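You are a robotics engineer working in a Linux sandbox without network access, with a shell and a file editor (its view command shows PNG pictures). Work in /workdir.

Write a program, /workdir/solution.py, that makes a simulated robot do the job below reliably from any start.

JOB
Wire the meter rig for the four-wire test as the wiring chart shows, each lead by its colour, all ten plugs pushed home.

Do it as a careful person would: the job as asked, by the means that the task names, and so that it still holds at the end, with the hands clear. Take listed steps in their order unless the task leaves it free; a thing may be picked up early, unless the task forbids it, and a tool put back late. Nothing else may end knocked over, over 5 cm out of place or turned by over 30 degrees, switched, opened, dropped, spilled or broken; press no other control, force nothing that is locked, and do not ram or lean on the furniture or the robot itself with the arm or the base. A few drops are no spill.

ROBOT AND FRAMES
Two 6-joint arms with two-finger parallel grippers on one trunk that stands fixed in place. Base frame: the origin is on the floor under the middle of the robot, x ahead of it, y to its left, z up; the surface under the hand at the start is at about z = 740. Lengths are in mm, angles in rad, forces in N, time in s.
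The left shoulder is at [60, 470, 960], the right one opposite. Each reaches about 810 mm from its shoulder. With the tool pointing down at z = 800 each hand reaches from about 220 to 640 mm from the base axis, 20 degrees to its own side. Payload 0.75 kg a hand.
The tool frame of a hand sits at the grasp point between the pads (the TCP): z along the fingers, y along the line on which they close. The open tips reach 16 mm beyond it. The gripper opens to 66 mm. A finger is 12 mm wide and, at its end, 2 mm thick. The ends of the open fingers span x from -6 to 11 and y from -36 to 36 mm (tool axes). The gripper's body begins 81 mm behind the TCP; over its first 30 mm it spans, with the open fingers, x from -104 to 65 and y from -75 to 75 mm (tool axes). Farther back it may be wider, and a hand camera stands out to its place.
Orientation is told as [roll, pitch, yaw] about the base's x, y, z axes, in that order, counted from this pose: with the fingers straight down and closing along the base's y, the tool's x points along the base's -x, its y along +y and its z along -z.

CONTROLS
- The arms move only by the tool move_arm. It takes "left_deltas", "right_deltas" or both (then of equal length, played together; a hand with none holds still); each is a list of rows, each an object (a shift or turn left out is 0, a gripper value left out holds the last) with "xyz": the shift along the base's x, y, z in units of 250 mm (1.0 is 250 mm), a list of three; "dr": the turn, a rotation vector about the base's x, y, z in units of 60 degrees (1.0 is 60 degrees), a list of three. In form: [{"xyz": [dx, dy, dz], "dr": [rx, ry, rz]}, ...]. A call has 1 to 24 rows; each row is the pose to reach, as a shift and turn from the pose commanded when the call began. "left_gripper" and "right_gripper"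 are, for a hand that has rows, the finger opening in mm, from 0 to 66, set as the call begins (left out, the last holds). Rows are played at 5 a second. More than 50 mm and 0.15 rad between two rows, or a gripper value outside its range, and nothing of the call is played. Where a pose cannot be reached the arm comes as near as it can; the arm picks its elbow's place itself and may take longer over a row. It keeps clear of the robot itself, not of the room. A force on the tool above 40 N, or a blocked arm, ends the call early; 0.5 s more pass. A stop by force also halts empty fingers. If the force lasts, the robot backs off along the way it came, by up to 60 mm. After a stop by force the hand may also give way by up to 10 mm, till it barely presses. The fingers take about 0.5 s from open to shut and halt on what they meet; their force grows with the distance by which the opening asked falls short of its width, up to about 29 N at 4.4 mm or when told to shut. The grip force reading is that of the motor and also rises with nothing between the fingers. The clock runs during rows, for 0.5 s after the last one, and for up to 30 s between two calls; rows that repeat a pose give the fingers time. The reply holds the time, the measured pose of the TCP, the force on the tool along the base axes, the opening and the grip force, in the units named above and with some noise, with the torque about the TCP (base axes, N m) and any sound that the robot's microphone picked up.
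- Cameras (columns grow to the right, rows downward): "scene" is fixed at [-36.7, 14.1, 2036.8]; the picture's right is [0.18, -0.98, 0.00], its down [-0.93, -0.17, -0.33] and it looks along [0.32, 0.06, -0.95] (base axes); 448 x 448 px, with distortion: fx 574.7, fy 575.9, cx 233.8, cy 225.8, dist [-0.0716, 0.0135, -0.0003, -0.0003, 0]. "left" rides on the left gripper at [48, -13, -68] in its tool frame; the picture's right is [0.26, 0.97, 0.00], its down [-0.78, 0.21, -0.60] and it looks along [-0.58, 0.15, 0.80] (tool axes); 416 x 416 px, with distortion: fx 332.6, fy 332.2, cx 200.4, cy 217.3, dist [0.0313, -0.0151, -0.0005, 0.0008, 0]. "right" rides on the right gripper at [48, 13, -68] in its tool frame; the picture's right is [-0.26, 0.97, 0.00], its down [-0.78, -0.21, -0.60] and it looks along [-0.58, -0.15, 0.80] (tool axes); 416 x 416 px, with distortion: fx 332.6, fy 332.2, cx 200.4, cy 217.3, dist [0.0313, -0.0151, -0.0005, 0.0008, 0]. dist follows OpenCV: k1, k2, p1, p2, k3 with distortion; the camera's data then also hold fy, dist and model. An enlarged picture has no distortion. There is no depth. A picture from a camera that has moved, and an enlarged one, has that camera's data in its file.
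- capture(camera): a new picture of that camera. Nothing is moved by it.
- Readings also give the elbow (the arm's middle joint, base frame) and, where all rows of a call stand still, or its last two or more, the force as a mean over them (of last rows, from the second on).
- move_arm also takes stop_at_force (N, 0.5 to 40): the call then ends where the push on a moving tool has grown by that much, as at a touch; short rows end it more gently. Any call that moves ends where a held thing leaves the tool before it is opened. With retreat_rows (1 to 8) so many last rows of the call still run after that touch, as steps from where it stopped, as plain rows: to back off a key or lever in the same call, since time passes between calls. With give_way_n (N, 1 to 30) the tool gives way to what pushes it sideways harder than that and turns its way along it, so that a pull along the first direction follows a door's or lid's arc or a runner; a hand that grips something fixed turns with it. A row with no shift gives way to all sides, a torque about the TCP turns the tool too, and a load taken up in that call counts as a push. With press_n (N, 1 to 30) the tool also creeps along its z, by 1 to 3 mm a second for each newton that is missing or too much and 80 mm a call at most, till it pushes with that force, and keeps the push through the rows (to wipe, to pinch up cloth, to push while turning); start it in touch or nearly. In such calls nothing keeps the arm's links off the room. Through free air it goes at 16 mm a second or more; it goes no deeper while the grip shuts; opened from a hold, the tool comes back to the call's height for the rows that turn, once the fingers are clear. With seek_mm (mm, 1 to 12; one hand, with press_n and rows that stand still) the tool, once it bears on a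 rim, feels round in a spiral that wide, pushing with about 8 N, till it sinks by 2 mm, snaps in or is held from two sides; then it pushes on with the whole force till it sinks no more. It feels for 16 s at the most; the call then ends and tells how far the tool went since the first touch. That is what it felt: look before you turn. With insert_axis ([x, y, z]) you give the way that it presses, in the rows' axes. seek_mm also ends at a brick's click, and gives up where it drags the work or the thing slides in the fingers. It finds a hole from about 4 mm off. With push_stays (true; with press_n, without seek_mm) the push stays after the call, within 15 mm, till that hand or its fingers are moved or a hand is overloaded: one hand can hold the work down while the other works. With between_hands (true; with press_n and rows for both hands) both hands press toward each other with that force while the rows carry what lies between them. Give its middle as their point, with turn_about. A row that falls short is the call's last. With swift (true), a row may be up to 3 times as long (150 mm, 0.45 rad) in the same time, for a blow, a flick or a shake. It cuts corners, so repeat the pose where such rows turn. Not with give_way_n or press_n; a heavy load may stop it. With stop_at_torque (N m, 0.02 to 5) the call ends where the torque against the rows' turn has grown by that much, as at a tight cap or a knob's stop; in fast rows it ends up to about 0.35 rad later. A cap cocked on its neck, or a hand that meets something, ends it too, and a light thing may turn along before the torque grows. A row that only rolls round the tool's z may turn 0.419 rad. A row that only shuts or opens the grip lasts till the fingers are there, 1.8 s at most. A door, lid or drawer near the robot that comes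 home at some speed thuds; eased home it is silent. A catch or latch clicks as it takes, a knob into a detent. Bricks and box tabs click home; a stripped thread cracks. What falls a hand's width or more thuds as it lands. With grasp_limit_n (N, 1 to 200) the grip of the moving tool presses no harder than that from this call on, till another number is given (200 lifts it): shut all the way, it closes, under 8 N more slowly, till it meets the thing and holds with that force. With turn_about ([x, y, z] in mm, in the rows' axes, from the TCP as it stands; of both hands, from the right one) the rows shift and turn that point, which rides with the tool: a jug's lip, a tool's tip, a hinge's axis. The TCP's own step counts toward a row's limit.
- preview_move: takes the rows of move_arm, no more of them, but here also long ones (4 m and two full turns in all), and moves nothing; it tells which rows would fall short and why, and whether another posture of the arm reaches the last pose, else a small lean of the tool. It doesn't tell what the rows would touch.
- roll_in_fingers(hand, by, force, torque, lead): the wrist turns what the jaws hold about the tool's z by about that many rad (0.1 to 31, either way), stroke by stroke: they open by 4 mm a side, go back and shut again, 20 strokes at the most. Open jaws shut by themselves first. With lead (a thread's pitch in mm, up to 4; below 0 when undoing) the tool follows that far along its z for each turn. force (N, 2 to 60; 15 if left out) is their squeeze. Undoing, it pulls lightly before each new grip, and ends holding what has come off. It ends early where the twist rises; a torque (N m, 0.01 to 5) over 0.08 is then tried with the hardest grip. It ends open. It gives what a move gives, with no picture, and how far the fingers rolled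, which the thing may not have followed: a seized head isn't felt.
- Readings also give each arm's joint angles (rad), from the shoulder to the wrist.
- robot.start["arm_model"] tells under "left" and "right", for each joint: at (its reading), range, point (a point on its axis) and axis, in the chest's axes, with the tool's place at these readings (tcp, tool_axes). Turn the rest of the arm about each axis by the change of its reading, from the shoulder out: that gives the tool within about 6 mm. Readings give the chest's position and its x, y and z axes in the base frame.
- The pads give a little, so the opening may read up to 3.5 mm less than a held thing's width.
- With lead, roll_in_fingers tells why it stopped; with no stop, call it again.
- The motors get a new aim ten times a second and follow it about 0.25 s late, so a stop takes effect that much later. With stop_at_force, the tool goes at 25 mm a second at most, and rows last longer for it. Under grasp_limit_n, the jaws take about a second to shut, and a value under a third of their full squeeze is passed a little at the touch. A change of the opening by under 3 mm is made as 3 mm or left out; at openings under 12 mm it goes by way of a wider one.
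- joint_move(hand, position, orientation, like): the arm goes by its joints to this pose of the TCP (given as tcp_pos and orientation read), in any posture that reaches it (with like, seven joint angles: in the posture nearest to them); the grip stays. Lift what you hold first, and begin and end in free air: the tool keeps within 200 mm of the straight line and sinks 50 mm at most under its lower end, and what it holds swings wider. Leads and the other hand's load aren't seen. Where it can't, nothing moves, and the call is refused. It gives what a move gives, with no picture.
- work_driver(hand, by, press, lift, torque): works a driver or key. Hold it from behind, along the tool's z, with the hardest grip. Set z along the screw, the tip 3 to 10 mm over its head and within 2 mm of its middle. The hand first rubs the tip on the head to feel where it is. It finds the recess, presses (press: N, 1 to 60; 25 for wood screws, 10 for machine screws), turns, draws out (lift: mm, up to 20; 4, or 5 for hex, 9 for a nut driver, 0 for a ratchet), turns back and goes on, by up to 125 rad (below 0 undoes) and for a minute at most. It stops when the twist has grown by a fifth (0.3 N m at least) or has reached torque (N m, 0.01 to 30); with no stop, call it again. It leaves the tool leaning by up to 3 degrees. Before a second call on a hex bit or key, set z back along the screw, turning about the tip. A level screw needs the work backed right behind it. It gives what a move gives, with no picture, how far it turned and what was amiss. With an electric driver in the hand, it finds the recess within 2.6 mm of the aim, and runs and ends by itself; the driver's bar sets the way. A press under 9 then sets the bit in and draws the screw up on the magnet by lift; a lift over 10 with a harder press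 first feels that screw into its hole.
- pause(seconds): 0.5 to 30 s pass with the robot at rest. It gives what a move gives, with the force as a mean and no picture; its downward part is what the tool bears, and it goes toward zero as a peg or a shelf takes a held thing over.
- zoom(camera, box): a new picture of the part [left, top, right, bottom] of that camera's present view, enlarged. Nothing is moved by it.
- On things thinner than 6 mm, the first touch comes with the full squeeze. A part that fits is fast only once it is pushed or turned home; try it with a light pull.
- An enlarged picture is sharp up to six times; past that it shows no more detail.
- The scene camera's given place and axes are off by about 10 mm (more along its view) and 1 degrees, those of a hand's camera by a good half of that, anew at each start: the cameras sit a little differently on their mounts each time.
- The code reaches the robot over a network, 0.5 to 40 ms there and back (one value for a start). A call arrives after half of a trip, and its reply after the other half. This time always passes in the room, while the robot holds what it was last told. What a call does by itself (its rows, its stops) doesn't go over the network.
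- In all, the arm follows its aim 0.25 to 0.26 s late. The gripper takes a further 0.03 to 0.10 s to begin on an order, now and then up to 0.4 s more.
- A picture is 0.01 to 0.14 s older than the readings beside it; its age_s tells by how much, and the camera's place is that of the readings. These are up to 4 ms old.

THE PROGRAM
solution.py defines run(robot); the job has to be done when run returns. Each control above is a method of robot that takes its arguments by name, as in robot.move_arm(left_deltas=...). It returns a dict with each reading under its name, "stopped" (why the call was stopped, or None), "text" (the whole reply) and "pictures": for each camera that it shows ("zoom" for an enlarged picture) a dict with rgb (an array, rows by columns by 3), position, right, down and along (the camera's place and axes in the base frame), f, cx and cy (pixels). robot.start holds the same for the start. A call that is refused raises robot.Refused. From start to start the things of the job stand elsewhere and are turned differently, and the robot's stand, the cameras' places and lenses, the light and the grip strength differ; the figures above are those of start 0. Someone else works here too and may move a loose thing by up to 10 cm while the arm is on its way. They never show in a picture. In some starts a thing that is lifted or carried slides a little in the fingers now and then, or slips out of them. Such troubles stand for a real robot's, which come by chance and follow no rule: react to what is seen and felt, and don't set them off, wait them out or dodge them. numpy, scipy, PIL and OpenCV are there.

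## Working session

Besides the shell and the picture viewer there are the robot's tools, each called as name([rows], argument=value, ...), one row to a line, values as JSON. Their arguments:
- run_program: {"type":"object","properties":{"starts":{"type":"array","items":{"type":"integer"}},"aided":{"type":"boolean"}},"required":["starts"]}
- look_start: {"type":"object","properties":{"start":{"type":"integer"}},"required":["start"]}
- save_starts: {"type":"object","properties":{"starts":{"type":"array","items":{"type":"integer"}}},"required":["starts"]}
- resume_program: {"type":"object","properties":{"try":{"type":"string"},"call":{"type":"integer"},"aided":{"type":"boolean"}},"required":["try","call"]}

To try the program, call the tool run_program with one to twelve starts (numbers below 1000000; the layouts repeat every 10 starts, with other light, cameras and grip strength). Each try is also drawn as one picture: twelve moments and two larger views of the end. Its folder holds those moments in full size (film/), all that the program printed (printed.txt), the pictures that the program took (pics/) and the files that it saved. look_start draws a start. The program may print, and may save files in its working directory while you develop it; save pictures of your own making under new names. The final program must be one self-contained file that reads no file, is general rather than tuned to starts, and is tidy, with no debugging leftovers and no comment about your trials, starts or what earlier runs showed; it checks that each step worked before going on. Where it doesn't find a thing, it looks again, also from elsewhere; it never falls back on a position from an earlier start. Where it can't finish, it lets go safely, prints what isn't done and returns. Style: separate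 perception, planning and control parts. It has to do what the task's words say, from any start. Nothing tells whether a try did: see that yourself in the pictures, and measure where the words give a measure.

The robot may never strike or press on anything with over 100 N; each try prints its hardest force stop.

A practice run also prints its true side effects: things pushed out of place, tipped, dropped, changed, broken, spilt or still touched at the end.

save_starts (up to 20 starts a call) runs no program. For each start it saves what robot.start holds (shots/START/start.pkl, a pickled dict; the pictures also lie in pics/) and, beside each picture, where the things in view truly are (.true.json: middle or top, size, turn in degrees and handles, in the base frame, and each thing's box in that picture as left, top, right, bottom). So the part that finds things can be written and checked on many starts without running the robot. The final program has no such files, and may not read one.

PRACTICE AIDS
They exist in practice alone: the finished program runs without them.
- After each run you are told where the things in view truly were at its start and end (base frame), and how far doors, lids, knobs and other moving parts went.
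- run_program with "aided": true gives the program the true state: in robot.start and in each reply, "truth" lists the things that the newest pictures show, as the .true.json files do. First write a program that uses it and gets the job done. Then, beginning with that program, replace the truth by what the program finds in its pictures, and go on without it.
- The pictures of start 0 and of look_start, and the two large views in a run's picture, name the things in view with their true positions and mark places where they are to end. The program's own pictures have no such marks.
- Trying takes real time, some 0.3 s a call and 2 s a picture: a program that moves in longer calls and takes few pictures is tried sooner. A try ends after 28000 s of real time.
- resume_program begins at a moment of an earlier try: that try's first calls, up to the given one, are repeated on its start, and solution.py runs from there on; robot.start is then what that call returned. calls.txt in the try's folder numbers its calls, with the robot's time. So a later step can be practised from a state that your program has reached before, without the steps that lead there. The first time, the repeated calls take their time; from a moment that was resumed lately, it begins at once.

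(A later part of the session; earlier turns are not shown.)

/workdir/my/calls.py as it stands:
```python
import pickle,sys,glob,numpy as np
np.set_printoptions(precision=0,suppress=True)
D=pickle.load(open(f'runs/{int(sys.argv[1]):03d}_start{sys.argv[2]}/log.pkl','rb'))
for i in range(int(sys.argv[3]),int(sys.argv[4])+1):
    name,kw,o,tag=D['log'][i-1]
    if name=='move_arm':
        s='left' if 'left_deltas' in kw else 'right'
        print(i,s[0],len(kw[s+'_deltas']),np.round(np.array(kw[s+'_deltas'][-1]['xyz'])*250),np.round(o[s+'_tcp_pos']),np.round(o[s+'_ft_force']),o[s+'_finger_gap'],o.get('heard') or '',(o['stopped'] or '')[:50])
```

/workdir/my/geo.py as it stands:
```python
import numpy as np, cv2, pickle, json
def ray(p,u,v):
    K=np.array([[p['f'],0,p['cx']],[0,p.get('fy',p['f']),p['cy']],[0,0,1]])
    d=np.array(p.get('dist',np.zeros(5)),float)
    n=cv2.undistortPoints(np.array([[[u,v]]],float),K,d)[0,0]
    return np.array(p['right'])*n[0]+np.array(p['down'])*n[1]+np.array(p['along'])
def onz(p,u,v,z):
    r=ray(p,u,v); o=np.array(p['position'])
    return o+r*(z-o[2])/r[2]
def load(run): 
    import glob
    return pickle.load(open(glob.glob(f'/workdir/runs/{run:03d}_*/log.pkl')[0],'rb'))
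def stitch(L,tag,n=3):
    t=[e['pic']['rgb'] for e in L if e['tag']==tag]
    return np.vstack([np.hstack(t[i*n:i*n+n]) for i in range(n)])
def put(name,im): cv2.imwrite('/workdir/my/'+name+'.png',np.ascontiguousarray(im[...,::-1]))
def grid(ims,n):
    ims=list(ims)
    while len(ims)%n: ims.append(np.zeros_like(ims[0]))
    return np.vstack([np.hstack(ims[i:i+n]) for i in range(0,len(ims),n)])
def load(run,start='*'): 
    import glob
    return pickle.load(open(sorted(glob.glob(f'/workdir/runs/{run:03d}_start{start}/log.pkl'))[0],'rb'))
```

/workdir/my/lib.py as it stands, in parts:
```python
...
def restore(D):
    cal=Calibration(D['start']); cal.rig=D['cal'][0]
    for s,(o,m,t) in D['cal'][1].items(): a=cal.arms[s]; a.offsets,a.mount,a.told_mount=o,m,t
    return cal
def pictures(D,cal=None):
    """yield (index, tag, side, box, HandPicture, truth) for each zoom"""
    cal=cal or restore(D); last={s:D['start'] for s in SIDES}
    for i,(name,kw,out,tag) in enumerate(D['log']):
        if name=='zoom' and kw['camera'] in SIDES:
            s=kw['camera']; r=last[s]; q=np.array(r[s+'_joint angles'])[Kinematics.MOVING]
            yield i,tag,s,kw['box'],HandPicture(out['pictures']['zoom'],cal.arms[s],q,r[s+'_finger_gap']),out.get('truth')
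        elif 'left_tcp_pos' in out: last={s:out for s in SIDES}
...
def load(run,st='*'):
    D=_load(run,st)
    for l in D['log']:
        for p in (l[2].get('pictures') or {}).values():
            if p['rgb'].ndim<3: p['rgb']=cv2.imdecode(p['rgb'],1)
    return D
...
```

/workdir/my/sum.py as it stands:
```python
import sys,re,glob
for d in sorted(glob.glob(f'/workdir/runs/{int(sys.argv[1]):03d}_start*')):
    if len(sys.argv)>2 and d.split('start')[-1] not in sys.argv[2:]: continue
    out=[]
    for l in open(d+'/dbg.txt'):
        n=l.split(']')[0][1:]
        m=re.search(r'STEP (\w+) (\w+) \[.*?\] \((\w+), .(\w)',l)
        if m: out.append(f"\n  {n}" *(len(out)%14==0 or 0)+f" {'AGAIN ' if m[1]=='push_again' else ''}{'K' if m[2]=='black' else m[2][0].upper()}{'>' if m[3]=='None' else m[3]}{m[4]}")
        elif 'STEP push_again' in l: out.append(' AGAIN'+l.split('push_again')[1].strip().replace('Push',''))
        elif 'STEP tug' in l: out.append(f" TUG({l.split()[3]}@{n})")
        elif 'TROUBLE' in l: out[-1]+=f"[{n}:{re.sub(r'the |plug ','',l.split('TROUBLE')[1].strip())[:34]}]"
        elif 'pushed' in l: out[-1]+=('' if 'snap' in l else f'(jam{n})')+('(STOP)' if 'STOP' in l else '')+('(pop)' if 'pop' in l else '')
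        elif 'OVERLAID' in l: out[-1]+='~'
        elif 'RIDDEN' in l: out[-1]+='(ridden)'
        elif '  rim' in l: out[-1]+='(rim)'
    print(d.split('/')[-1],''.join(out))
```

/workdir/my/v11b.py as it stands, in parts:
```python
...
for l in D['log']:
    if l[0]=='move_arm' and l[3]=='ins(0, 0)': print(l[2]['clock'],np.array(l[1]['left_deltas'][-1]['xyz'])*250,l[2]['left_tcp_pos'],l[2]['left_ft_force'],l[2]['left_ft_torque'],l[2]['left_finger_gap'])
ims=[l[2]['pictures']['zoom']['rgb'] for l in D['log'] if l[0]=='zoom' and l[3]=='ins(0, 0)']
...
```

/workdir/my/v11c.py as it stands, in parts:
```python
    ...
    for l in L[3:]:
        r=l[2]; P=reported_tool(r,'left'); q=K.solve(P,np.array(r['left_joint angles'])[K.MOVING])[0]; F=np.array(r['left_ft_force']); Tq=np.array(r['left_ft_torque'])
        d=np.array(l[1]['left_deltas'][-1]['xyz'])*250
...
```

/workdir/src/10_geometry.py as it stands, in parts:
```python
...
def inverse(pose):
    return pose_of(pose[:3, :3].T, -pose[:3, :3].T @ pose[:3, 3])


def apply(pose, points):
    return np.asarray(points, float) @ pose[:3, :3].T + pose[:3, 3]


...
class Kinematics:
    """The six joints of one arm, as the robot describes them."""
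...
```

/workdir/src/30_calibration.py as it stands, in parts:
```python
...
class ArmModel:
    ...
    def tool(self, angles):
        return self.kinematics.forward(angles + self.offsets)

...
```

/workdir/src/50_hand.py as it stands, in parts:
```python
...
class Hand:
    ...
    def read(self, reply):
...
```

run_program(starts=[42,43,49,52], aided=true)

```text
start 42: the program ran to its end; ended at 5574 s after 4037 calls; force stops 1, the hardest at 46 N; side effects: fw black a is still touched; fw black is still touched; fw black b does not stay where it was left; picture: runs/033_start42/film.png
truly, at the start (base frame, mm): black patch lead middle [312.0, 97.0, 743.0]; black plug middle [408.0, 177.0, 746.0], turned -62.0 degrees; black plug middle [436.0, 120.0, 746.0], turned -71.0 degrees; red patch lead middle [280.0, -133.0, 742.0]; red plug middle [377.0, -53.0, 746.0], turned -66.0 degrees; red plug middle [404.0, -112.0, 746.0], turned -66.0 degrees; yellow patch lead middle [362.0, -91.0, 747.0]; yellow plug middle [486.0, -104.0, 746.0], turned -113.0 degrees; yellow plug middle [461.0, -163.0, 746.0], turned -113.0 degrees; green patch lead middle [337.0, 279.0, 742.0]; green plug middle [451.0, 331.0, 746.0], turned -80.0 degrees; green plug middle [462.0, 268.0, 746.0], turned -80.0 degrees; blue patch lead middle [296.0, 20.0, 743.0]; blue plug middle [414.0, 56.0, 746.0], turned -87.0 degrees; blue plug middle [420.0, -7.0, 746.0], turned -90.0 degrees
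truly, at the end (base frame, mm): black patch lead middle [397.0, 444.0, 904.0]; black plug middle [369.0, 398.0, 1041.0], turned 169.0 degrees; black plug middle [389.0, 396.0, 748.0], turned 25.0 degrees; red patch lead middle [383.0, 188.0, 757.0]; red plug middle [502.0, 225.0, 774.0], turned -90.0 degrees; red plug middle [502.0, 163.0, 774.0], turned -90.0 degrees; yellow patch lead middle [384.0, 87.0, 761.0]; yellow plug middle [502.0, 123.0, 774.0], turned -90.0 degrees; yellow plug middle [502.0, 61.0, 774.0], turned -91.0 degrees; green patch lead middle [385.0, -46.0, 757.0]; green plug middle [502.0, 21.0, 774.0], turned -91.0 degrees; green plug middle [502.0, -121.0, 774.0], turned -90.0 degrees; blue patch lead middle [403.0, -74.0, 758.0]; blue plug middle [502.0, -161.0, 774.0], turned -90.0 degrees; blue plug middle [502.0, -19.0, 774.0], turned -89.0 degrees
 plug lies.
Letting go, for the fingers shut to 13.5 mm instead of on the black plug.
Letting go, for the pictures do not agree on how the black plug lies.
Letting go, for the pictures do not agree on how the black plug lies.
Letting go, for the pictures do not agree on how the black plug lies.
Letting go, for the pictures do not agree on how the black plug lies.
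Letting go, for the pictures do not agree on how the black plug lies.
Letting go, for the fingers shut to 13.8 mm instead of on the black plug.
Letting go, for the pictures do not agree on how the black plug lies.
Letting go, for the pictures do not agree on how the black plug lies.
Letting go, for the fingers shut to 13.5 mm instead of on the black plug.
Letting go, for the pictures do not agree on how the black plug lies.
Letting go, for the pictures do not agree on how the black plug lies.
Letting go, for the pictures do not agree on how the black plug lies.
Letting go, for the pictures do not agree on how the black plug lies.
Letting go, for the pictures do not agree on how the black plug lies.
Letting go, for the fingers shut to 13.8 mm instead of on the black plug.
Letting go, for the pictures do not agree on how the black plug lies.
Letting go, for the pictures do not agree on how the black plug lies.
Letting go, for the fingers shut to 13.5 mm instead of on the black plug.
Letting go, for the pictures do not agree on how the black plug lies.
Letting go, for the fingers shut to 13.8 mm instead of on the black plug.
Letting go, for the pictures do not agree on how the black plug lies.
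Letting go, for the pictures do not agree on how the black plug lies.
Letting go, for the pictures do not agree on how the black plug lies.
Letting go, for the fingers shut to 13.5 mm instead of on the black plug.
Letting go, for the pictures do not agree on how the black plug lies.
Letting go, for the pictures do not agree on how the black plug lies.
Letting go, for the pictures do not agree on how the black plug lies.
Letting go, for the pictures do not agree on how the black plug lies.
Letting go, for the pictures do not agree on how the black plug lies.
Letting go, for the pictures do not agree on how the black plug lies.
Letting go, for the pictures do not agree on how the black plug lies.
Letting go, for the pictures do not agree on how the black plug lies.
Not done: no black plug is known to be home in socket 1 from the left.
Not done: no black plug is known to be home in socket 8 from the left.
cpu 885

start 43: the program ran to its end; ended at 1469 s after 1344 calls; force stops 0; side effects: none; picture: runs/033_start43/film.png
truly, at the start (base frame, mm): black patch lead middle [357.0, 236.0, 742.0]; black plug middle [476.0, 199.0, 746.0], turned -122.0 degrees; black plug middle [443.0, 145.0, 746.0], turned -122.0 degrees; red patch lead middle [311.0, -39.0, 743.0]; red plug middle [435.0, -48.0, 746.0], turned -106.0 degrees; red plug middle [417.0, -109.0, 746.0], turned -109.0 degrees; yellow patch lead middle [287.0, -130.0, 742.0]; yellow plug middle [409.0, -158.0, 746.0], turned -118.0 degrees; yellow plug middle [379.0, -215.0, 746.0], turned -118.0 degrees; green patch lead middle [432.0, 350.0, 742.0]; green plug middle [551.0, 389.0, 746.0], turned -87.0 degrees; green plug middle [555.0, 325.0, 746.0], turned -87.0 degrees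; blue patch lead middle [311.0, 8.0, 744.0]; blue plug middle [412.0, 65.0, 746.0], turned -81.0 degrees; blue plug middle [445.0, 9.0, 746.0], turned -79.0 degrees
truly, at the end (base frame, mm): black patch lead middle [425.0, 103.0, 764.0]; black plug middle [502.0, 265.0, 774.0], turned -90.0 degrees; black plug middle [502.0, -59.0, 774.0], turned -90.0 degrees; red patch lead middle [383.0, 188.0, 755.0]; red plug middle [502.0, 163.0, 774.0], turned -90.0 degrees; yellow patch lead middle [382.0, 92.0, 757.0]; yellow plug middle [502.0, 123.0, 774.0], turned -90.0 degrees; yellow plug middle [502.0, 62.0, 774.0], turned -91.0 degrees; green patch lead middle [386.0, -47.0, 758.0]; green plug middle [502.0, 21.0, 774.0], turned -90.0 degrees; green plug middle [502.0, -121.0, 774.0], turned -90.0 degrees; blue patch lead middle [386.0, -88.0, 755.0]; blue plug middle [502.0, -19.0, 774.0], turned -90.0 degrees; blue plug middle [502.0, -161.0, 774.0], turned -90.0 degrees
All ten plugs are home.
cpu 180

start 49: the program ran to its end; ended at 1187 s after 1242 calls; force stops 0; side effects: none; picture: runs/033_start49/film.png
truly, at the start (base frame, mm): black patch lead middle [316.0, 239.0, 743.0]; black plug middle [435.0, 198.0, 746.0], turned -122.0 degrees; black plug middle [398.0, 146.0, 746.0], turned -126.0 degrees; red patch lead middle [360.0, -71.0, 742.0]; red plug middle [485.0, -55.0, 746.0], turned -97.0 degrees; red plug middle [477.0, -118.0, 746.0], turned -97.0 degrees; yellow patch lead middle [282.0, -249.0, 742.0]; yellow plug middle [357.0, -149.0, 746.0], turned -52.0 degrees; yellow plug middle [397.0, -199.0, 746.0], turned -52.0 degrees; green patch lead middle [369.0, 305.0, 743.0]; green plug middle [498.0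, 309.0, 746.0], turned -99.0 degrees; green plug middle [477.0, 252.0, 746.0], turned -104.0 degrees; blue patch lead middle [308.0, 37.0, 742.0]; blue plug middle [433.0, 54.0, 746.0], turned -97.0 degrees; blue plug middle [424.0, -10.0, 746.0], turned -97.0 degrees
truly, at the end (base frame, mm): black patch lead middle [425.0, 103.0, 764.0]; black plug middle [502.0, 265.0, 774.0], turned -89.0 degrees; black plug middle [502.0, -59.0, 774.0], turned -90.0 degrees; red patch lead middle [383.0, 188.0, 755.0]; red plug middle [502.0, 163.0, 774.0], turned -90.0 degrees; yellow patch lead middle [382.0, 94.0, 757.0]; yellow plug middle [502.0, 123.0, 774.0], turned -90.0 degrees; yellow plug middle [502.0, 62.0, 774.0], turned -91.0 degrees; green patch lead middle [387.0, -51.0, 758.0]; green plug middle [502.0, 21.0, 774.0], turned -91.0 degrees; green plug middle [502.0, -121.0, 774.0], turned -90.0 degrees; blue patch lead middle [386.0, -89.0, 755.0]; blue plug middle [502.0, -19.0, 774.0], turned -90.0 degrees; blue plug middle [502.0, -161.0, 774.0], turned -90.0 degrees; steel bridge middle [355.0, -485.0, 745.0], turned -86.0 degrees
Letting go, for the green plug did not go into its socket.
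All ten plugs are home.
cpu 147

start 52: the program ran to its end; ended at 1350 s after 1337 calls; force stops 1, the hardest at 40 N; side effects: none; picture: runs/033_start52/film.png
truly, at the start (base frame, mm): black patch lead middle [312.0, 97.0, 743.0]; black plug middle [408.0, 177.0, 746.0], turned -62.0 degrees; black plug middle [436.0, 120.0, 746.0], turned -71.0 degrees; red patch lead middle [280.0, -133.0, 742.0]; red plug middle [377.0, -53.0, 746.0], turned -66.0 degrees; red plug middle [404.0, -112.0, 746.0], turned -66.0 degrees; yellow patch lead middle [362.0, -91.0, 747.0]; yellow plug middle [486.0, -104.0, 746.0], turned -113.0 degrees; yellow plug middle [461.0, -163.0, 746.0], turned -113.0 degrees; green patch lead middle [337.0, 279.0, 742.0]; green plug middle [451.0, 331.0, 746.0], turned -80.0 degrees; green plug middle [462.0, 268.0, 746.0], turned -80.0 degrees; blue patch lead middle [296.0, 20.0, 743.0]; blue plug middle [414.0, 56.0, 746.0], turned -87.0 degrees; blue plug middle [420.0, -7.0, 746.0], turned -90.0 degrees
truly, at the end (base frame, mm): black patch lead middle [442.0, 91.0, 772.0]; black plug middle [502.0, 265.0, 774.0], turned -90.0 degrees; black plug middle [502.0, -59.0, 774.0], turned -90.0 degrees; red patch lead middle [383.0, 194.0, 756.0]; red plug middle [502.0, 225.0, 774.0], turned -90.0 degrees; red plug middle [502.0, 163.0, 774.0], turned -90.0 degrees; yellow patch lead middle [384.0, 83.0, 757.0]; yellow plug middle [502.0, 123.0, 774.0], turned -90.0 degrees; yellow plug middle [502.0, 61.0, 774.0], turned -91.0 degrees; green patch lead middle [385.0, -48.0, 758.0]; green plug middle [502.0, 21.0, 774.0], turned -90.0 degrees; green plug middle [502.0, -121.0, 774.0], turned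 -90.0 degrees; blue patch lead middle [432.0, -39.0, 766.0]; blue plug middle [502.0, -160.0, 774.0], turned -91.0 degrees; blue plug middle [502.0, -19.0, 774.0], turned -90.0 degrees; steel bridge middle [355.0, -485.0, 745.0], turned -86.0 degrees
Letting go, for the fingers do not get down to the black plug.
All ten plugs are home.
cpu 176
```

View /workdir/runs/033_start42/film.png

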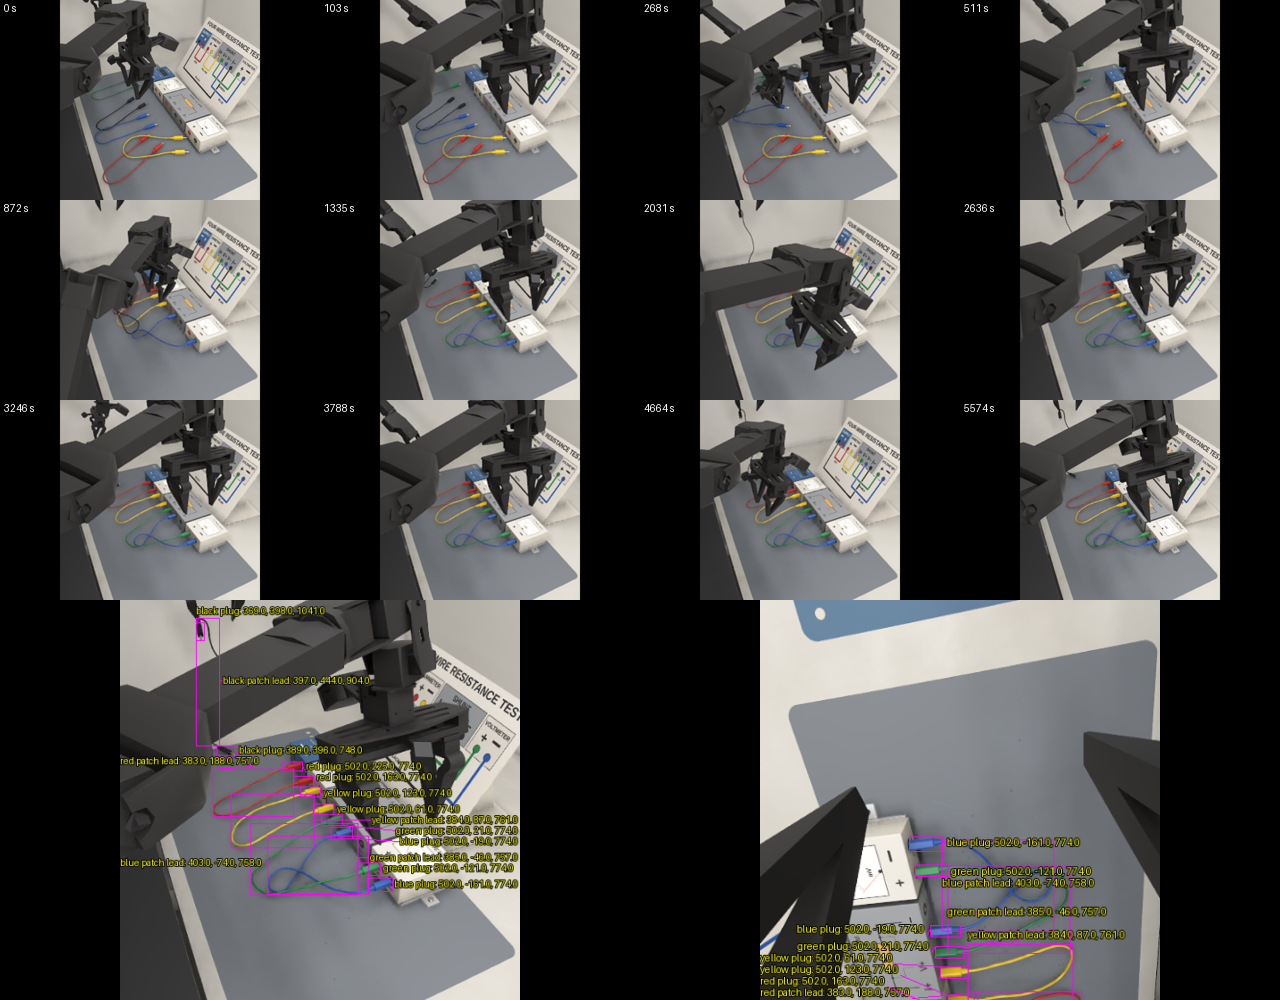

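```bash
cd /workdir && python3 my/sum.py 033 42 | cut -c1-700 | head -5; python3 my/sum.py 033 43 49 52 | cut -c1-400; cat my/show.py | head -20
```

```text
033_start42 
  130 G>l G>l K>l K>l B>l Y>r~ Y3l Y>r Y4l G>l G>l R1l R2l B6l[715:blue did not go into its socket]
  729 B6r B9r G>l G8r G5l K7r[1114:right hand cannot take black plug] K>l K0l[1221:pictures do not agree on how black] K0l[1243:pictures do not agree on how black] K0l[1266:pictures do not agree on how black] K>l[1330:pictures do not agree on how black] K0l[1393:pictures do not agree on how black] K>l[1456:pictures do not agree on how black] K>l[1520:pictures do not agree on how black]
  1571 K0l[1585:fingers shut to 13.8 mm instead of] TUG(black@1638)[1645:left arm was stopped: stopped in r] K0l[1673:pictures do not agree on how black] K0l[1721:pictures do not agree on how black] K0l[1744:pictures do not agree on how black] K>l[1807:pictures do not agree on how black] K0l[1870:fingers shut to 13.8 mm instead of] K>l[1934:pictures do not agree on how black] K>l[1996:pictures do not agree on how black] K0l[2058:fingers shut to 13.5 mm instead of] K>l[2122:pictures do not agree on how black] K>l[2184:pictures do not agree on how black] K0l[2242:pictures do not agree on how black] K>l[2304:pictures do not agree on how black]
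  2354 K>l[2366:pictures do not agree on how black] K0l[2427:fingers shut to 13.8 mm instead of] K>l[2491:pictures do not agree on how black] K>l[2553:pictures do not agree on how black] K0l[2615:fingers shut to 13.5 mm instead of] K>l[2679:pictures do not agree on how black] K>l[2741:pictures do not agree on how black] K0l[2799:pictures do not agree on how black] K>l[2861:pictures do not agree on how black] K>l[2923:pictures do not agree on how black] K0l[2983:fingers shut to 13.8 mm instead of] K>l[3047:pictures do not agree on how black] K>l[3109:pictures do not agree on how black] K0l[3169:fingers shut to 13.5 mm instead of]
033_start43 
  150 K>l K>l R1l R2l Y>r Y>r B9r B6r K>l K7r K0l Y>r Y3l Y>r
  1071 Y4l G>l G8r G5l
033_start49 
  130 G>l G>l K>l K>l R1l~ R2l~ Y>r Y>r B9r B6r K>l K7r K0l G>l
  796 G8r G5l(rim)[923:green did not go into its socket] G5l Y>r Y3l~ Y>r Y4l
033_start52 
  130 G>l G>l K>l K>l B>l Y>r~ Y3l Y>r Y4l G>l G>l K>l R1l R2l
  731 B6l B9r G>l G8r G5l K7r[1076:fingers do not get down to black p] K7r(jam1161)(STOP) K7r~ K0l
# usage: show.py run start idx...   (indices of zoom calls, 0-based; a-b = all zooms in range)
exec(open('my/lib.py').read())
D=load(int(sys.argv[1]),int(sys.argv[2])); cal=restore(D); want=set()
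for a in sys.argv[3:]:
    lo,_,hi=a.partition('-'); want|=set(range(int(lo),int(hi or lo)+1))
ims=[]
for i,tag,s,box,p,tr in pictures(D,cal):
    if i in want:
        im=np.ascontiguousarray(np.clip(255*(p.rgb/255.)**0.8,0,255).astype(np.uint8)[::-1,::-1]); im=cv2.resize(im,(312,312),interpolation=cv2.INTER_AREA)
        cv2.putText(im,f'{i} {s[0]}',(4,14),0,0.5,(255,255,0),1); ims.append(im)
put('show',grid(ims[:15],min(5,len(ims))))
```

```bash
cd /workdir && awk -F'[][]' '$2>=1060 && $2<=1250' runs/033_start42/dbg.txt | cut -c1-210 | grep -v "enter\|push" | head -50; python3 my/show.py 033 42 1095-1222
```

```text
[1090] loose bla(323,161,92;0.87)
[1110] loose bla(323,161,92;0.87) bla(338,181,84;0.82)
[1110] cross {'yel>bla': 21, 'gre>blu': 11, 'yel>red': 10, 'gre>bla': 25}
[1110] STEP take_step black [323. 161.] (7, 'right', 'right', {})
[1114]   lying 291 0.63 0.83 [-8.17 -1.81 -0.07 -7.35  7.34 -0.83]
[1114] TROUBLE the right hand cannot take the black plug 
[1129] loose bla(323,161,92;0.83)
[1149] loose bla(323,161,92;0.83) bla(338,180,84;0.82)
[1149] cross {'gre>blu': 12, 'yel>bla': 18, 'gre>bla': 21, 'yel>red': 9}
[1149] STEP take_step black [323. 161.] (None, 'left', 'right', {})
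[1154]   lying 369 0.73 0.7 [ -2.35   0.64  -0.03 -18.59   9.68   5.31]
[1154]   grasp [15.  0.] -22.0 False [322.15 180.36 745.98  -8.65   7.83  95.42]  Cover(front=set(), rear=set()) [0. 0. 0.]
[1160]   down [-0.33  0.81  0.01] [ 6.2 -7.1  1.4]
[1161]   gap 12.0
[1163]   held (108, 0.98, array([  2.33,   1.84,   3.47,   0.3 , -11.71,   3.13])) 11.7
[1163]   lay [ 337.   -111.46  749.32  -20.      0.      0.  ]
[1189] loose
[1209] loose bla(318,245,-12;0.71) bla(355,321,34;0.68) bla(437,235,-10;0.66)
[1209] cross {'gre>blu': 9}
[1209] STEP take_step black [318. 245.] (0, 'left', 'left', {})
[1221] TROUBLE the pictures do not agree on how the black plug lies 
[1235] loose bla(352,353,-48;0.93)
[1235] cross {}
[1235] STEP take_step black [352. 353.] (0, 'left', 'left', {})
[1239]   lying 250 0.45 0.81 [-1.67  0.18  1.15 13.29  0.9  -2.19]
[1241]   lying 212 0.42 0.87 [-5.66  0.71  4.71  7.1   4.09  0.04]
[1243]   lying 246 0.46 0.91 [-5.09  0.83  6.57 -2.81  4.64 -1.96]
[1243] TROUBLE the pictures do not agree on how the black plug lies 
```

View /workdir/my/show.png

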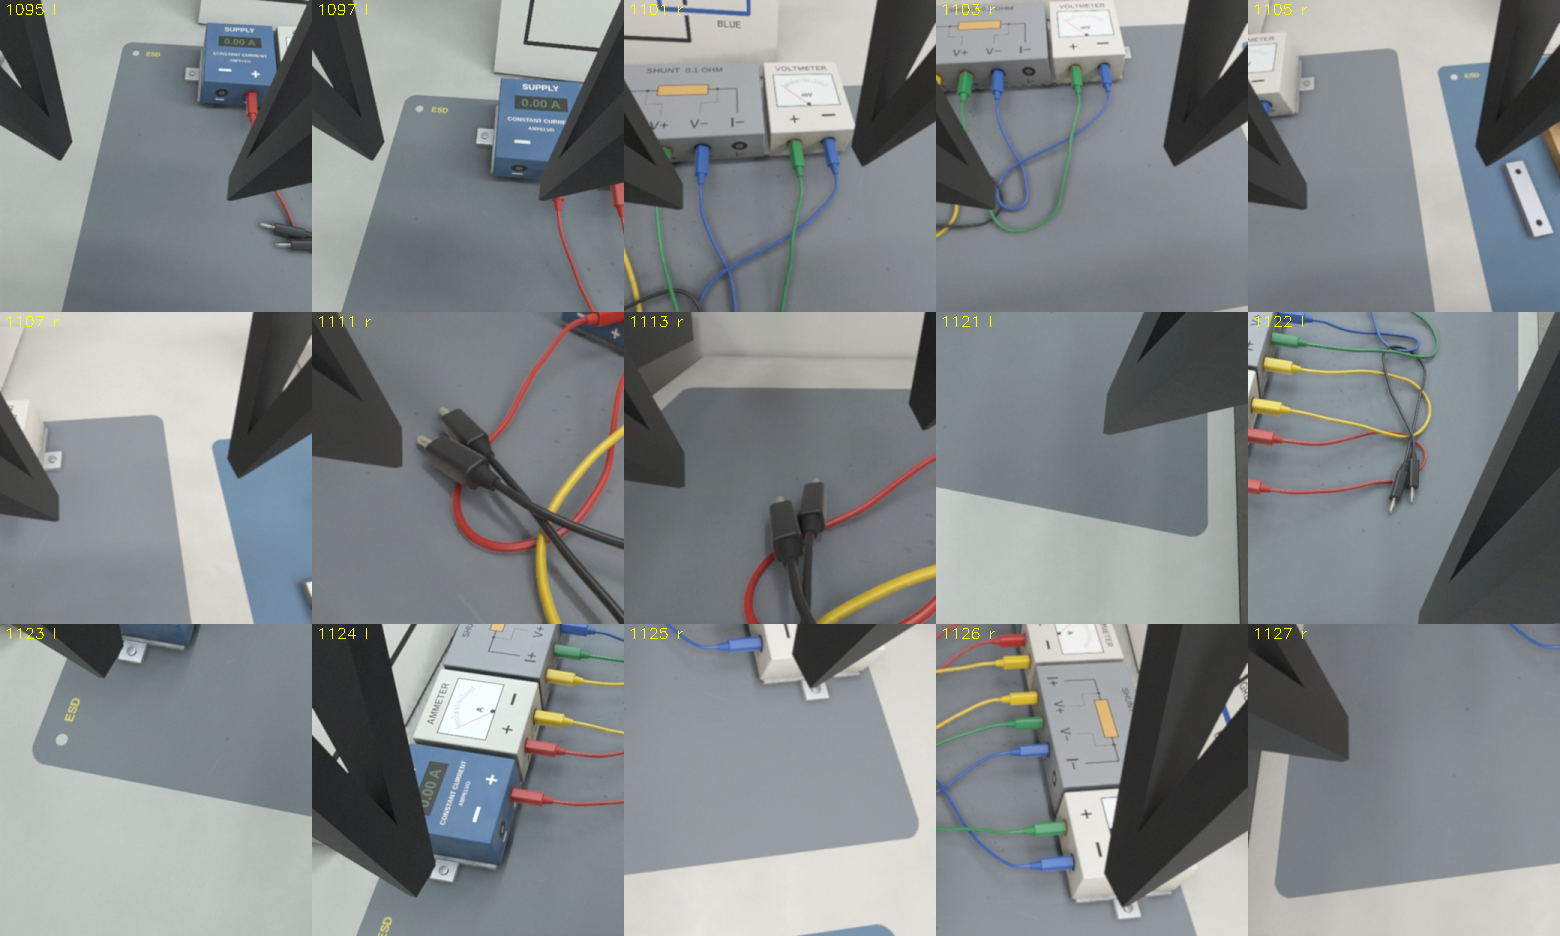

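```bash
cd /workdir && python3 my/show.py 033 42 1150-1184 1210-1220 && python3 my/calls.py 033 42 1155 1182 | cut -c1-160
```

```text
1155 l 5 [-12.  34. -20.] [326. 157. 805.] [-1. -0.  5.] 16.6  
1156 l 1 [  0.  -1. -19.] [326. 157. 785.] [ 1. -2.  6.] 16.6  
1157 l 2 [ 4. -3. -8.] [326. 157. 774.] [-6.  7.  3.] 16.6  
1158 l 1 [ 1. -0. -7.] [328. 156. 769.] [-7.  7.  5.] 16.6  
1159 l 1 [-3.  4. -7.] [329. 154. 765.] [ 2. -4.  6.] 16.6  
1160 l 1 [-2.  1.  3.] [327. 156. 763.] [ 6. -7.  1.] 16.6  
1161 l 4 [0. 0. 0.] [327. 157. 763.] [ 6. -9.  2.] 12.0  
1162 l 7 [ 4. -4. 65.] [326. 159. 817.] [ 1. -1. -8.] 11.7  
1164 l 2 [ -2. -15. -10.] [327. 143. 818.] [-6.  8.  2.] 11.7  
1165 l 2 [ -1. -34.  -0.] [325. 111. 816.] [-5. 10.  2.] 11.7  
1166 l 2 [ -1. -34.  -0.] [325.  76. 815.] [-6.  9.  3.] 11.7  
1167 l 2 [ -2. -34.  -0.] [323.  42. 815.] [-7. 11.  2.] 11.7  
1168 l 2 [ -1. -34.  -0.] [322.   8. 814.] [-8. 13.  2.] 11.7  
1169 l 2 [ -1. -34.  -0.] [322. -25. 814.] [-8. 14.  2.] 11.7  
1170 l 2 [ -1. -33.  -0.] [320. -59. 812.] [-8. 16.  1.] 11.7  
1171 l 2 [ -1. -34.  -0.] [320. -91. 812.] [-11.  18.   0.] 11.7  
1172 l 2 [  1. -16.  -0.] [ 320. -109.  811.] [-12.  20.   2.] 11.7  
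1173 l 2 [ -1.   2. -31.] [ 320. -108.  786.] [ 0. -2.  4.] 11.7  
1174 l 2 [-0.  0. -5.] [ 319. -107.  776.] [-6. 11.  4.] 11.7  
1175 l 1 [ 1. -7.  3.] [ 321. -114.  778.] [-11.  22.   4.] 11.7  
1176 l 2 [ -2.   3. -11.] [ 320. -112.  768.] [ 2. -2.  2.] 11.7  
1177 l 3 [0. 0. 0.] [ 319. -113.  768.] [ 4. -6.  2.] 21.8  
1178 l 2 [ 1.  4. 20.] [ 316. -107.  770.] [ 12. -24.  -8.] 21.8  
1179 l 4 [ 1. -2. 58.] [ 317. -107.  822.] [ 2. -4. -8.] 21.8  
1180 l 22 [ 89. 519. 236.] [ 411.  402. 1079.] [ 4. -2. -5.] 21.8  
1181 l 3 [0. 0. 0.] [ 411.  403. 1080.] [ 2. -0. -6.] 65.5  
```

View /workdir/my/show.png

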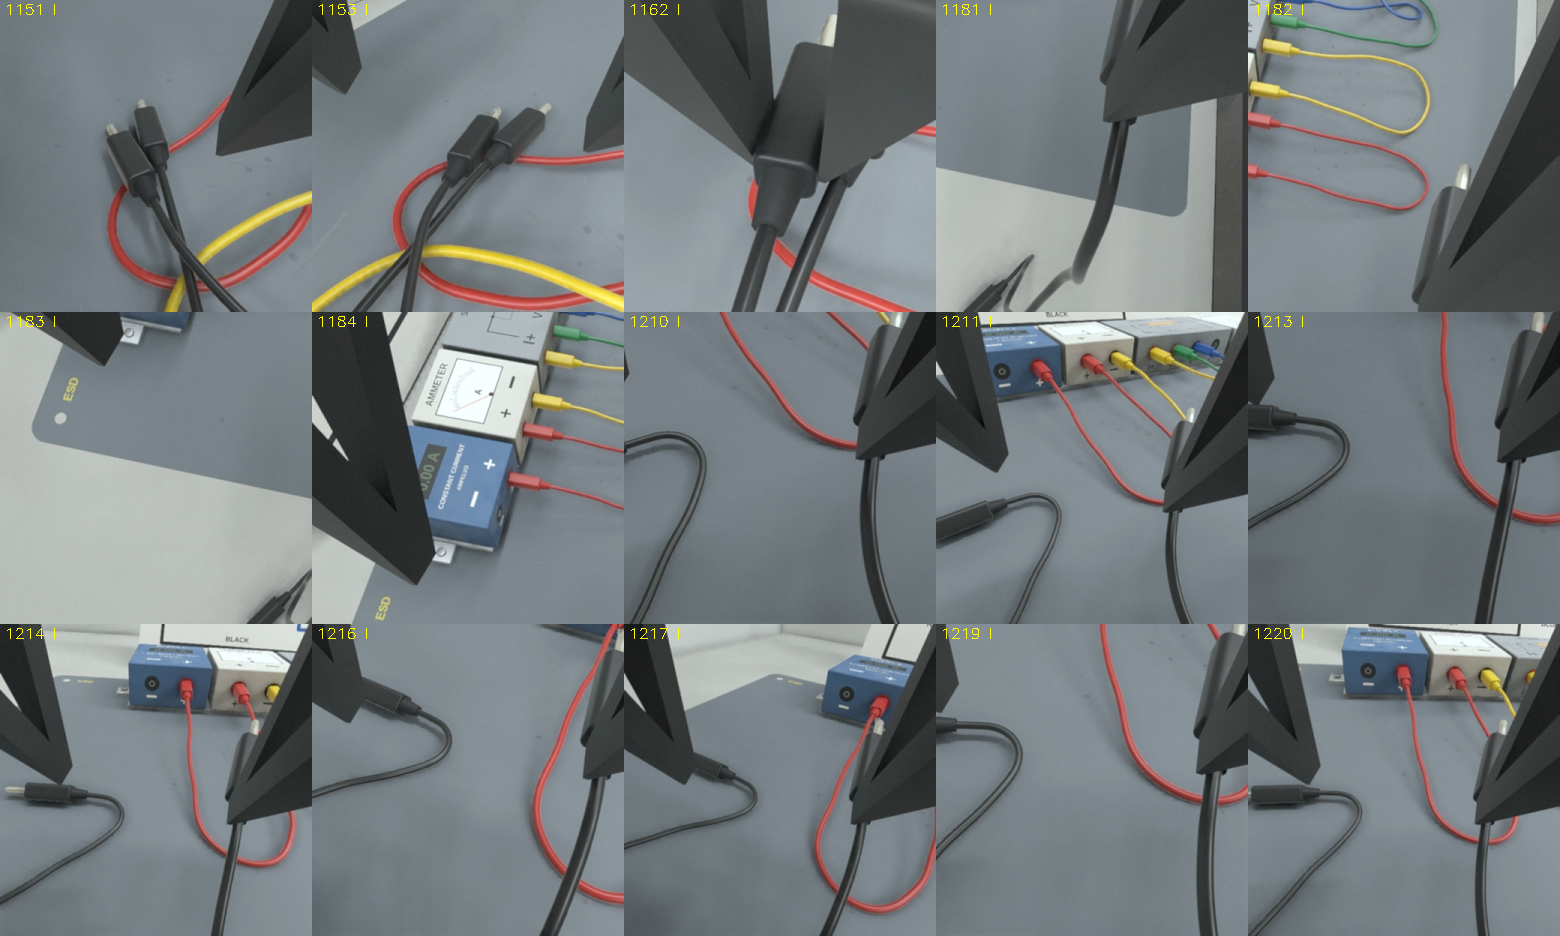

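```bash
cd /workdir && cat my/lib.py | head -50; cat exp/spy.py | head -70
```

```text
import sys,glob,pickle,json,time; sys.path.insert(0,'/workdir/my')
from geo import load,put,grid
for f in sorted(glob.glob('/workdir/src/*.py')): exec(compile(open(f).read(),f,'exec'))
np.set_printoptions(precision=2,suppress=True,linewidth=200)
def start(i): return pickle.load(open(f'/workdir/shots/{i}/start.pkl','rb'))
MN={'left':pose_of(turn([-0.5443,-0.419,1.263]),[47.5,-12.45,-67.55]),'right':pose_of(turn([-0.448,-0.582,1.758]),[47.5,12.45,-67.55])}
def draw(pic,edges_from,pose,im=None,col=(255,0,255),margin=0.3,up=1):
    if im is None: im=cv2.resize(pic.rgb.astype(np.uint8),None,fx=up,fy=up,interpolation=cv2.INTER_CUBIC)
    e=edges_from(apply(inverse(pose),pic.pose[:3,3])); P=apply(pose,e.points); P=P[pic.shows(P,margin)]
    for u,v in np.round((pic.project(P)+0.5)*up-0.5).astype(int): im[v,u]=col
    return im
def restore(D):
    cal=Calibration(D['start']); cal.rig=D['cal'][0]
    for s,(o,m,t) in D['cal'][1].items(): a=cal.arms[s]; a.offsets,a.mount,a.told_mount=o,m,t
    return cal
def pictures(D,cal=None):
    """yield (index, tag, side, box, HandPicture, truth) for each zoom"""
    cal=cal or restore(D); last={s:D['start'] for s in SIDES}
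    for i,(name,kw,out,tag) in enumerate(D['log']):
        if name=='zoom' and kw['camera'] in SIDES:
            s=kw['camera']; r=last[s]; q=np.array(r[s+'_joint angles'])[Kinematics.MOVING]
            yield i,tag,s,kw['box'],HandPicture(out['pictures']['zoom'],cal.arms[s],q,r[s+'_finger_gap']),out.get('truth')
        elif 'left_tcp_pos' in out: last={s:out for s in SIDES}
DEG = np.array([1, 1, 1, 57.3, 57.3, 57.3])
VERBOSE=[False]
def debug(*a):
    if VERBOSE[0]: print(*a)
def debug_tag(t): pass
def debug_if(*a): pass
def debug_set(*a): pass
_load=load
def load(run,st='*'):
    D=_load(run,st)
    for l in D['log']:
        for p in (l[2].get('pictures') or {}).values():
            if p['rgb'].ndim<3: p['rgb']=cv2.imdecode(p['rgb'],1)
    return D
WIRING=['black', 'red', 'red', 'yellow', 'yellow', 'green', 'blue', 'black', 'green', 'blue']
def debug_truth(*a): return ''
def debug_keep(*a): pass
import pickle, time
np.set_printoptions(precision=2, suppress=True, linewidth=200)
DEG = np.array([1, 1, 1, 57.3, 57.3, 57.3])
SPY = []
class Spy:
    """records every call (dev only)"""
    def __init__(s, robot):
        s.r = robot; s.start = robot.start; s.Refused = robot.Refused; s.log = []; s.tag = ''; SPY.append(s); s.out = open('dbg.txt', 'w')
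    def __getattr__(s, name):
        def call(**kw):
            out = getattr(s.r, name)(**kw)
            keep = {k: v for k, v in out.items() if k != 'text'}
            if 'pictures' in keep and keep['pictures']:
                keep['pictures'] = {c: dict(p, rgb=cv2.imencode('.jpg', p['rgb'], [cv2.IMWRITE_JPEG_QUALITY, 97, cv2.IMWRITE_JPEG_SAMPLING_FACTOR, cv2.IMWRITE_JPEG_SAMPLING_FACTOR_444])[1]) for c, p in keep['pictures'].items()}
            s.log.append((name, kw, keep, s.tag))
            return out
        return call
    def save(s, **extra):
        pickle.dump(dict(start=s.start, log=s.log, **extra), open('log.pkl', 'wb')); s.out.close()
def debug(*a):
    if SPY: print(f'[{len(SPY[0].log)}]', *a, file=SPY[0].out, flush=True)
def debug_tag(t):
    if SPY: SPY[0].tag = t
def debug_count(): return len(SPY[0].log)
def debug_set(hand, reply): hand.reply = reply
def debug_truth(hand):
    T = [t for t in hand.reply.get('truth') or [] if t['name'].endswith('plug')]
    if not T: return ''
    t = min(T, key=lambda t: np.linalg.norm(t['centre'] - hand.pose[:3, 3]))
    return f"T{t['centre'][0]:.0f},{t['centre'][1]:.0f},{t['centre'][2]:.0f} p{90 - t['tilt']} w{t['yaw'] % 180 - 90:.0f}"
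def debug_if(c, *a):
    if c: debug(*a)
KEPT = []
def debug_keep(b): KEPT.append(b)
```

```bash
cd /workdir && cat src/50_hand.py
```

```text
# ======================================================================
# Control: one hand
# ======================================================================


class Trouble(Exception):
    """A step did not work."""


MISHAPS = (Trouble, ValueError, RuntimeError, cv2.error)  # the others come from a fit that has no solution


class Hand:
    """Moves one hand to true poses, leading each joint by the lag of its friction."""

    ROW_TURN, ROWS = 0.11, 24
    LAG = np.array([0.001, 0.0125, 0.005, 0.002, 0.002, 0.002])

    def __init__(self, robot, side, model):
        self.robot, self.side, self.model = robot, side, model
        self.heard = ""
        self.read(robot.start)
        self.aim = self.angles.copy()

    def read(self, reply):
        self.reported = reported_tool(reply, self.side)
        rounded = np.array(reply[f"{self.side}_joint angles"])[Kinematics.MOVING]
        self.angles = self.model.kinematics.solve(self.reported, rounded)[0]
        self.gap = reply[f"{self.side}_finger_gap"]
        self.force = np.array(reply[f"{self.side}_ft_force"])
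        self.heard += str(reply.get("heard") or "")
        debug_set(self, reply)

    def has_heard(self, sound):
        """Whether that sound was heard since this was last asked."""
        heard, self.heard = sound in self.heard, self.heard.replace(sound, "")
        return heard

    @property
    def pose(self):
        return self.model.tool(self.angles)

    def look(self, box=(0, 0, PICTURE_SIZE, PICTURE_SIZE)):
        """A picture of that part of the hand camera's view."""
        try:
            data = self.robot.zoom(camera=self.side, box=[int(edge) for edge in box])["pictures"]["zoom"]
        except self.robot.Refused as refusal:
            raise Trouble(f"a picture of the {self.side} camera was refused: {refusal}") from refusal
        return HandPicture(data, self.model, self.angles, self.gap)

    @property
    def holds_plug(self):
        return 7.5 <= self.gap <= 13.3

    def look_closely(self, size=PICTURE_SIZE // 2):
        """The whole view in four enlarged parts."""
        return [self.look((left, top, left + size, top + size))
                for left, top in product((0, PICTURE_SIZE - size), repeat=2)]

    def look_at(self, points):
        """An enlarged picture of these points."""
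        lens = self.robot.start["pictures"][self.side]
        local = apply(inverse(self.pose @ self.model.mount), points)
        pixels = local[:, :2] / np.maximum(local[:, 2:], 1.0) * lens["f"] + (lens["cx"], lens["cy"])
        pixels = np.clip(pixels, 0, PICTURE_SIZE)
        size = np.clip(np.ptp(pixels, axis=0).max(), PICTURE_SIZE // 5, PICTURE_SIZE).round()
        corner = np.clip((pixels.min(0) + pixels.max(0) - size) / 2, 0, PICTURE_SIZE - size).round()
        return self.look(np.r_[corner, corner + size])

    def send(self, steps, gap=None, **options):
        """Play rows of shift and turn; returns why the call was stopped, if it was."""
        options[f"{self.side}_deltas"] = [{"xyz": (step[:3] / 250.0).tolist(), "dr": (step[3:] * 3 / np.pi).tolist()}
                                          for step in steps]
        if gap is not None:
            options[f"{self.side}_gripper"] = float(gap)
        try:
            reply = self.robot.move_arm(**options)
        except self.robot.Refused as refusal:
            raise Trouble(f"a move of the {self.side} arm was refused: {refusal}") from refusal
        self.read(reply)
        if reply["stopped"]:
            self.relax()
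        return reply["stopped"]

    def path(self, poses, pace):
        """Joint angles along straight lines through the poses, slowing down toward the last."""
        path, start = [self.angles], self.pose
        for end in poses:
            gap = pose_gap(start, end)
            count = int(np.ceil(max(np.linalg.norm(gap[:3]) / pace, np.linalg.norm(gap[3:]) / self.ROW_TURN, 1e-6)))
            shares = np.arange(1, count + 1) / count
            if end is poses[-1] and count > 1:
                shares = np.r_[shares[:-1], 1.0 - 0.3 / count, 1.0]
            for share in shares:
                angles, miss = self.model.solve(blend(start, end, share), path[-1])
                if miss > 1.0:
                    raise Trouble(f"the {self.side} arm cannot reach {end[:3, 3].round()}")
                path.append(angles)
            start = end

    def move(self, *poses, pace=30.0, hold=0, gap=None, most_drag=None):
        """Go through the poses in free air; with most_drag, by short stretches and only while nothing holds the hand back."""
        path = self.path(poses, pace)
        slack, aims = np.clip(self.aim - self.angles, -self.LAG, self.LAG), []
        for before, angles in zip(path, path[1:]):
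            slack = np.clip(slack + 10.0 * (angles - before), -self.LAG, self.LAG)
            aims.append(angles + slack)
        aims += aims[-1:] * hold
        rows = 2 if most_drag else self.ROWS
        for first in range(0, len(aims), rows):
            chunk = aims[first:first + rows]
            stopped = self.send([pose_gap(self.model.tool(self.aim), self.model.tool(aim)) for aim in chunk], gap)
            if stopped:
                raise Trouble(f"the {self.side} arm was stopped: {stopped}")
            self.aim = chunk[-1]
            drag = np.linalg.norm(pose_gap(self.pose, self.model.tool(path[:first + rows + 1][-1]))[:3])
            debug_if(most_drag and drag > 12, '   drag', drag.round(), self.pose[:3, 3].round(), self.force)
            if most_drag and drag > most_drag:
                raise Trouble(f"something holds the {self.side} hand back")
        self.aim = self.angles + slack

    def travel(self, pose, gap=None):
        """Go to a far pose, turning the wrist the way that stays within its range."""
        first, last = tool_heading(self.pose), tool_heading(pose)
        middle = pose_of(tool_rotation((first + last) / 2, 0.2), blend(self.pose, pose, 0.5)[:3, 3])
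        route = (middle, pose) if abs(last - first) > 2.0 else (pose,)
        self.move(*route, hold=1, gap=gap)

    def point_jacobian(self, point, angles):
        """How a point of the tool frame shifts and turns with each joint."""
        tool, jacobian = self.model.kinematics.jacobian(angles + self.model.offsets)
        return np.vstack([jacobian[:3] + np.cross(jacobian[3:].T, tool[:3, :3] @ point).T, jacobian[3:]])

    def compliance(self, point, pose):
        """How far a point of the tool frame shifts and turns for each newton along the base axes, at a tool pose."""
        jacobian = self.point_jacobian(point, self.model.solve(pose, self.angles)[0])
        return jacobian / Kinematics.STIFFNESS @ jacobian[:3].T

    def slide(self, shift, point=(0.0, 0.0, 0.0), pace=10.0, hold=0, gap=None):
        """Shift a point of the tool frame in free air. Rows that do not turn are played more exactly."""
        jacobian = self.point_jacobian(point, self.angles)
        to_joints, to_point = np.linalg.inv(jacobian)[:, :3], jacobian[:3]
        start, command = self.aim - self.angles, np.array(shift, float)
        for _ in range(60):
            slack = np.clip(start + to_joints @ command, -self.LAG, self.LAG)
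            command += 0.7 * (shift - to_point @ (start + to_joints @ command - slack))
        count = min(int(np.linalg.norm(shift) / pace) + 1, self.ROWS - hold)
        shares = np.r_[np.arange(1, count + 1) / count, np.ones(hold)]
        stopped = self.send([np.r_[command - (1.0 - share) * np.asarray(shift), np.zeros(3)] for share in shares], gap)
        if stopped:
            raise Trouble(f"the {self.side} arm was stopped: {stopped}")
        self.aim = self.angles + slack

    def press(self, shift, rows=1):
        """Shift the command while the hand is in touch with something; returns why it was stopped, if it was."""
        aim = self.model.solve(shifted(self.model.tool(self.aim), shift), self.aim)[0]
        stopped = self.send([np.r_[shift, np.zeros(3)] * (row + 1) / rows for row in range(rows)])
        if not stopped:
            self.aim = aim
        return stopped

    @property
    def lead(self):
        """How far the command lies from where the hand is."""
        return np.linalg.norm(pose_gap(self.pose, self.model.tool(self.aim))[:3])

    def unload(self, point):
        """Take back the push on a point of the tool frame."""
        self.press(self.compliance(point, self.pose)[:3] @ self.force, rows=2)

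    def relax(self):
        """Take the pose that the hand is in as its command."""
        self.aim = self.angles.copy()

    def grip(self, gap, rows=3, **options):
        self.send([np.zeros(6)] * rows, gap, **options)

    def bring(self, point, place, within, tries=3):
        """Slide a point of the tool frame to a place; returns what is left of the way."""
        for attempt in range(tries + 1):
            way = place - apply(self.pose, point)
            if np.linalg.norm(way) < within or attempt == tries:
                return way
            self.slide(way, point)
```

```bash
cd /workdir && cat > /tmp/t.py <<'E'
exec(open('my/lib.py').read())
D=load(33,42); cal=restore(D); arm=cal.arms['left']; last=None; n=0
for i,(name,kw,out,tag) in enumerate(D['log']):
    if 'left_tcp_pos' in out: last=out
    if i in (1159,1160,1161,1162,1171,1175,1176,1177,1178,1179,1181,1182,1210,1213,1216,1584,1586,1640,1644,1645,1646,1650) and last:
        T=arm.tool(np.array(last['left_joint angles'])[Kinematics.MOVING])
        o=[]
        for t in out.get('truth') or []:
            if t['name']=='black plug': 
                p=apply(inverse(T),np.array(t['centre']))
                if np.linalg.norm(p)<80: o.append((p.round(1).tolist(),t['tilt'],t['yaw']))
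        print(i,name,last['left_finger_gap'],last['left_finger_force'],o,out.get('heard') or '')
ims=[]
for i,tag,s,box,p,tr in pictures(D,cal):
    if i in (1162,1181,1182,1210): ims.append(np.ascontiguousarray(np.clip(255*(p.rgb/255.)**0.55,0,255).astype(np.uint8)[::-1,::-1]))
put('show',grid(ims,4))
E
python3 /tmp/t.py
```

```text
1159 move_arm 16.6 0.4 [([-20.4, -18.8, 16.7], 94, 1.0), ([-5.8, -5.3, 13.6], 91, 9.0)] 
1160 move_arm 12.0 26.8 [([-21.2, -18.2, 18.1], 94, -1.0), ([-6.6, -3.8, 15.9], 91, 9.0)] 
1161 move_arm 11.7 27.0 [([-20.0, -18.1, 17.0], 95, -2.0), ([-5.5, -3.6, 14.6], 92, 9.0)] 
1162 zoom 11.7 27.0 [([-20.0, -18.1, 17.0], 95, -2.0), ([-5.5, -3.6, 14.6], 92, 9.0)] 
1171 move_arm 11.7 27.4 [([-27.5, -14.4, 19.4], 92, -100.0), ([-12.9, -0.3, 16.1], 86, -89.0)] 
1175 move_arm 11.7 26.7 [([-27.1, -13.6, 18.7], 92, -100.0), ([-12.6, -0.2, 16.6], 86, -89.0)] 
1176 move_arm 21.8 0.5 [([-28.0, -17.0, 18.6], 92, -97.0), ([-11.1, 4.4, 19.4], 89, -87.0)] 
1177 move_arm 21.8 0.0 [([-28.1, -18.4, 18.8], 91, -98.0), ([-11.1, 5.2, 20.6], 90, -89.0)] 
1178 move_arm 21.8 0.0 [([-27.2, -18.4, 17.7], 91, -98.0), ([27.0, 30.6, 57.6], 55, -2.0)] 
1179 move_arm 21.8 0.1 [([-24.0, -12.2, 17.3], 73, 169.0)] 
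1181 zoom 65.5 0.0 [([-24.5, -34.5, 16.7], 73, 171.0)] 
1182 zoom 65.5 0.0 [([-24.5, -34.5, 16.7], 73, 171.0)] 
1210 zoom 65.5 0.0 [([-27.5, -37.0, 18.9], 103, -134.0)] 
1213 zoom 65.5 0.0 [([-28.5, -39.9, 18.6], 105, -104.0)] 
1216 zoom 65.5 0.0 [([-27.0, -42.3, 18.8], 106, -78.0)] 
1584 move_arm 13.8 27.4 [([-22.7, -20.3, 17.2], 111, -19.0), ([-13.8, -4.8, 19.1], 90, 167.0)] 
1586 move_arm 21.8 0.1 [([-22.9, -23.1, 16.4], 112, -17.0), ([-14.9, -5.1, 33.0], 90, 165.0)] 
1640 move_arm 15.9 0.0 [([-21.3, -19.1, 16.6], 89, -5.0)] 
1644 move_arm 15.3 0.1 [([-21.9, -19.2, 16.4], 91, -3.0)] 
1645 move_arm 21.8 0.0 [([-21.7, -21.3, 17.0], 90, -3.0)] 
1646 move_arm 22.4 0.0 [([-21.2, -22.6, 16.4], 91, -4.0)] 
1650 move_arm 22.6 0.1 [([-21.2, -22.6, 17.2], 91, -3.0)] 
```

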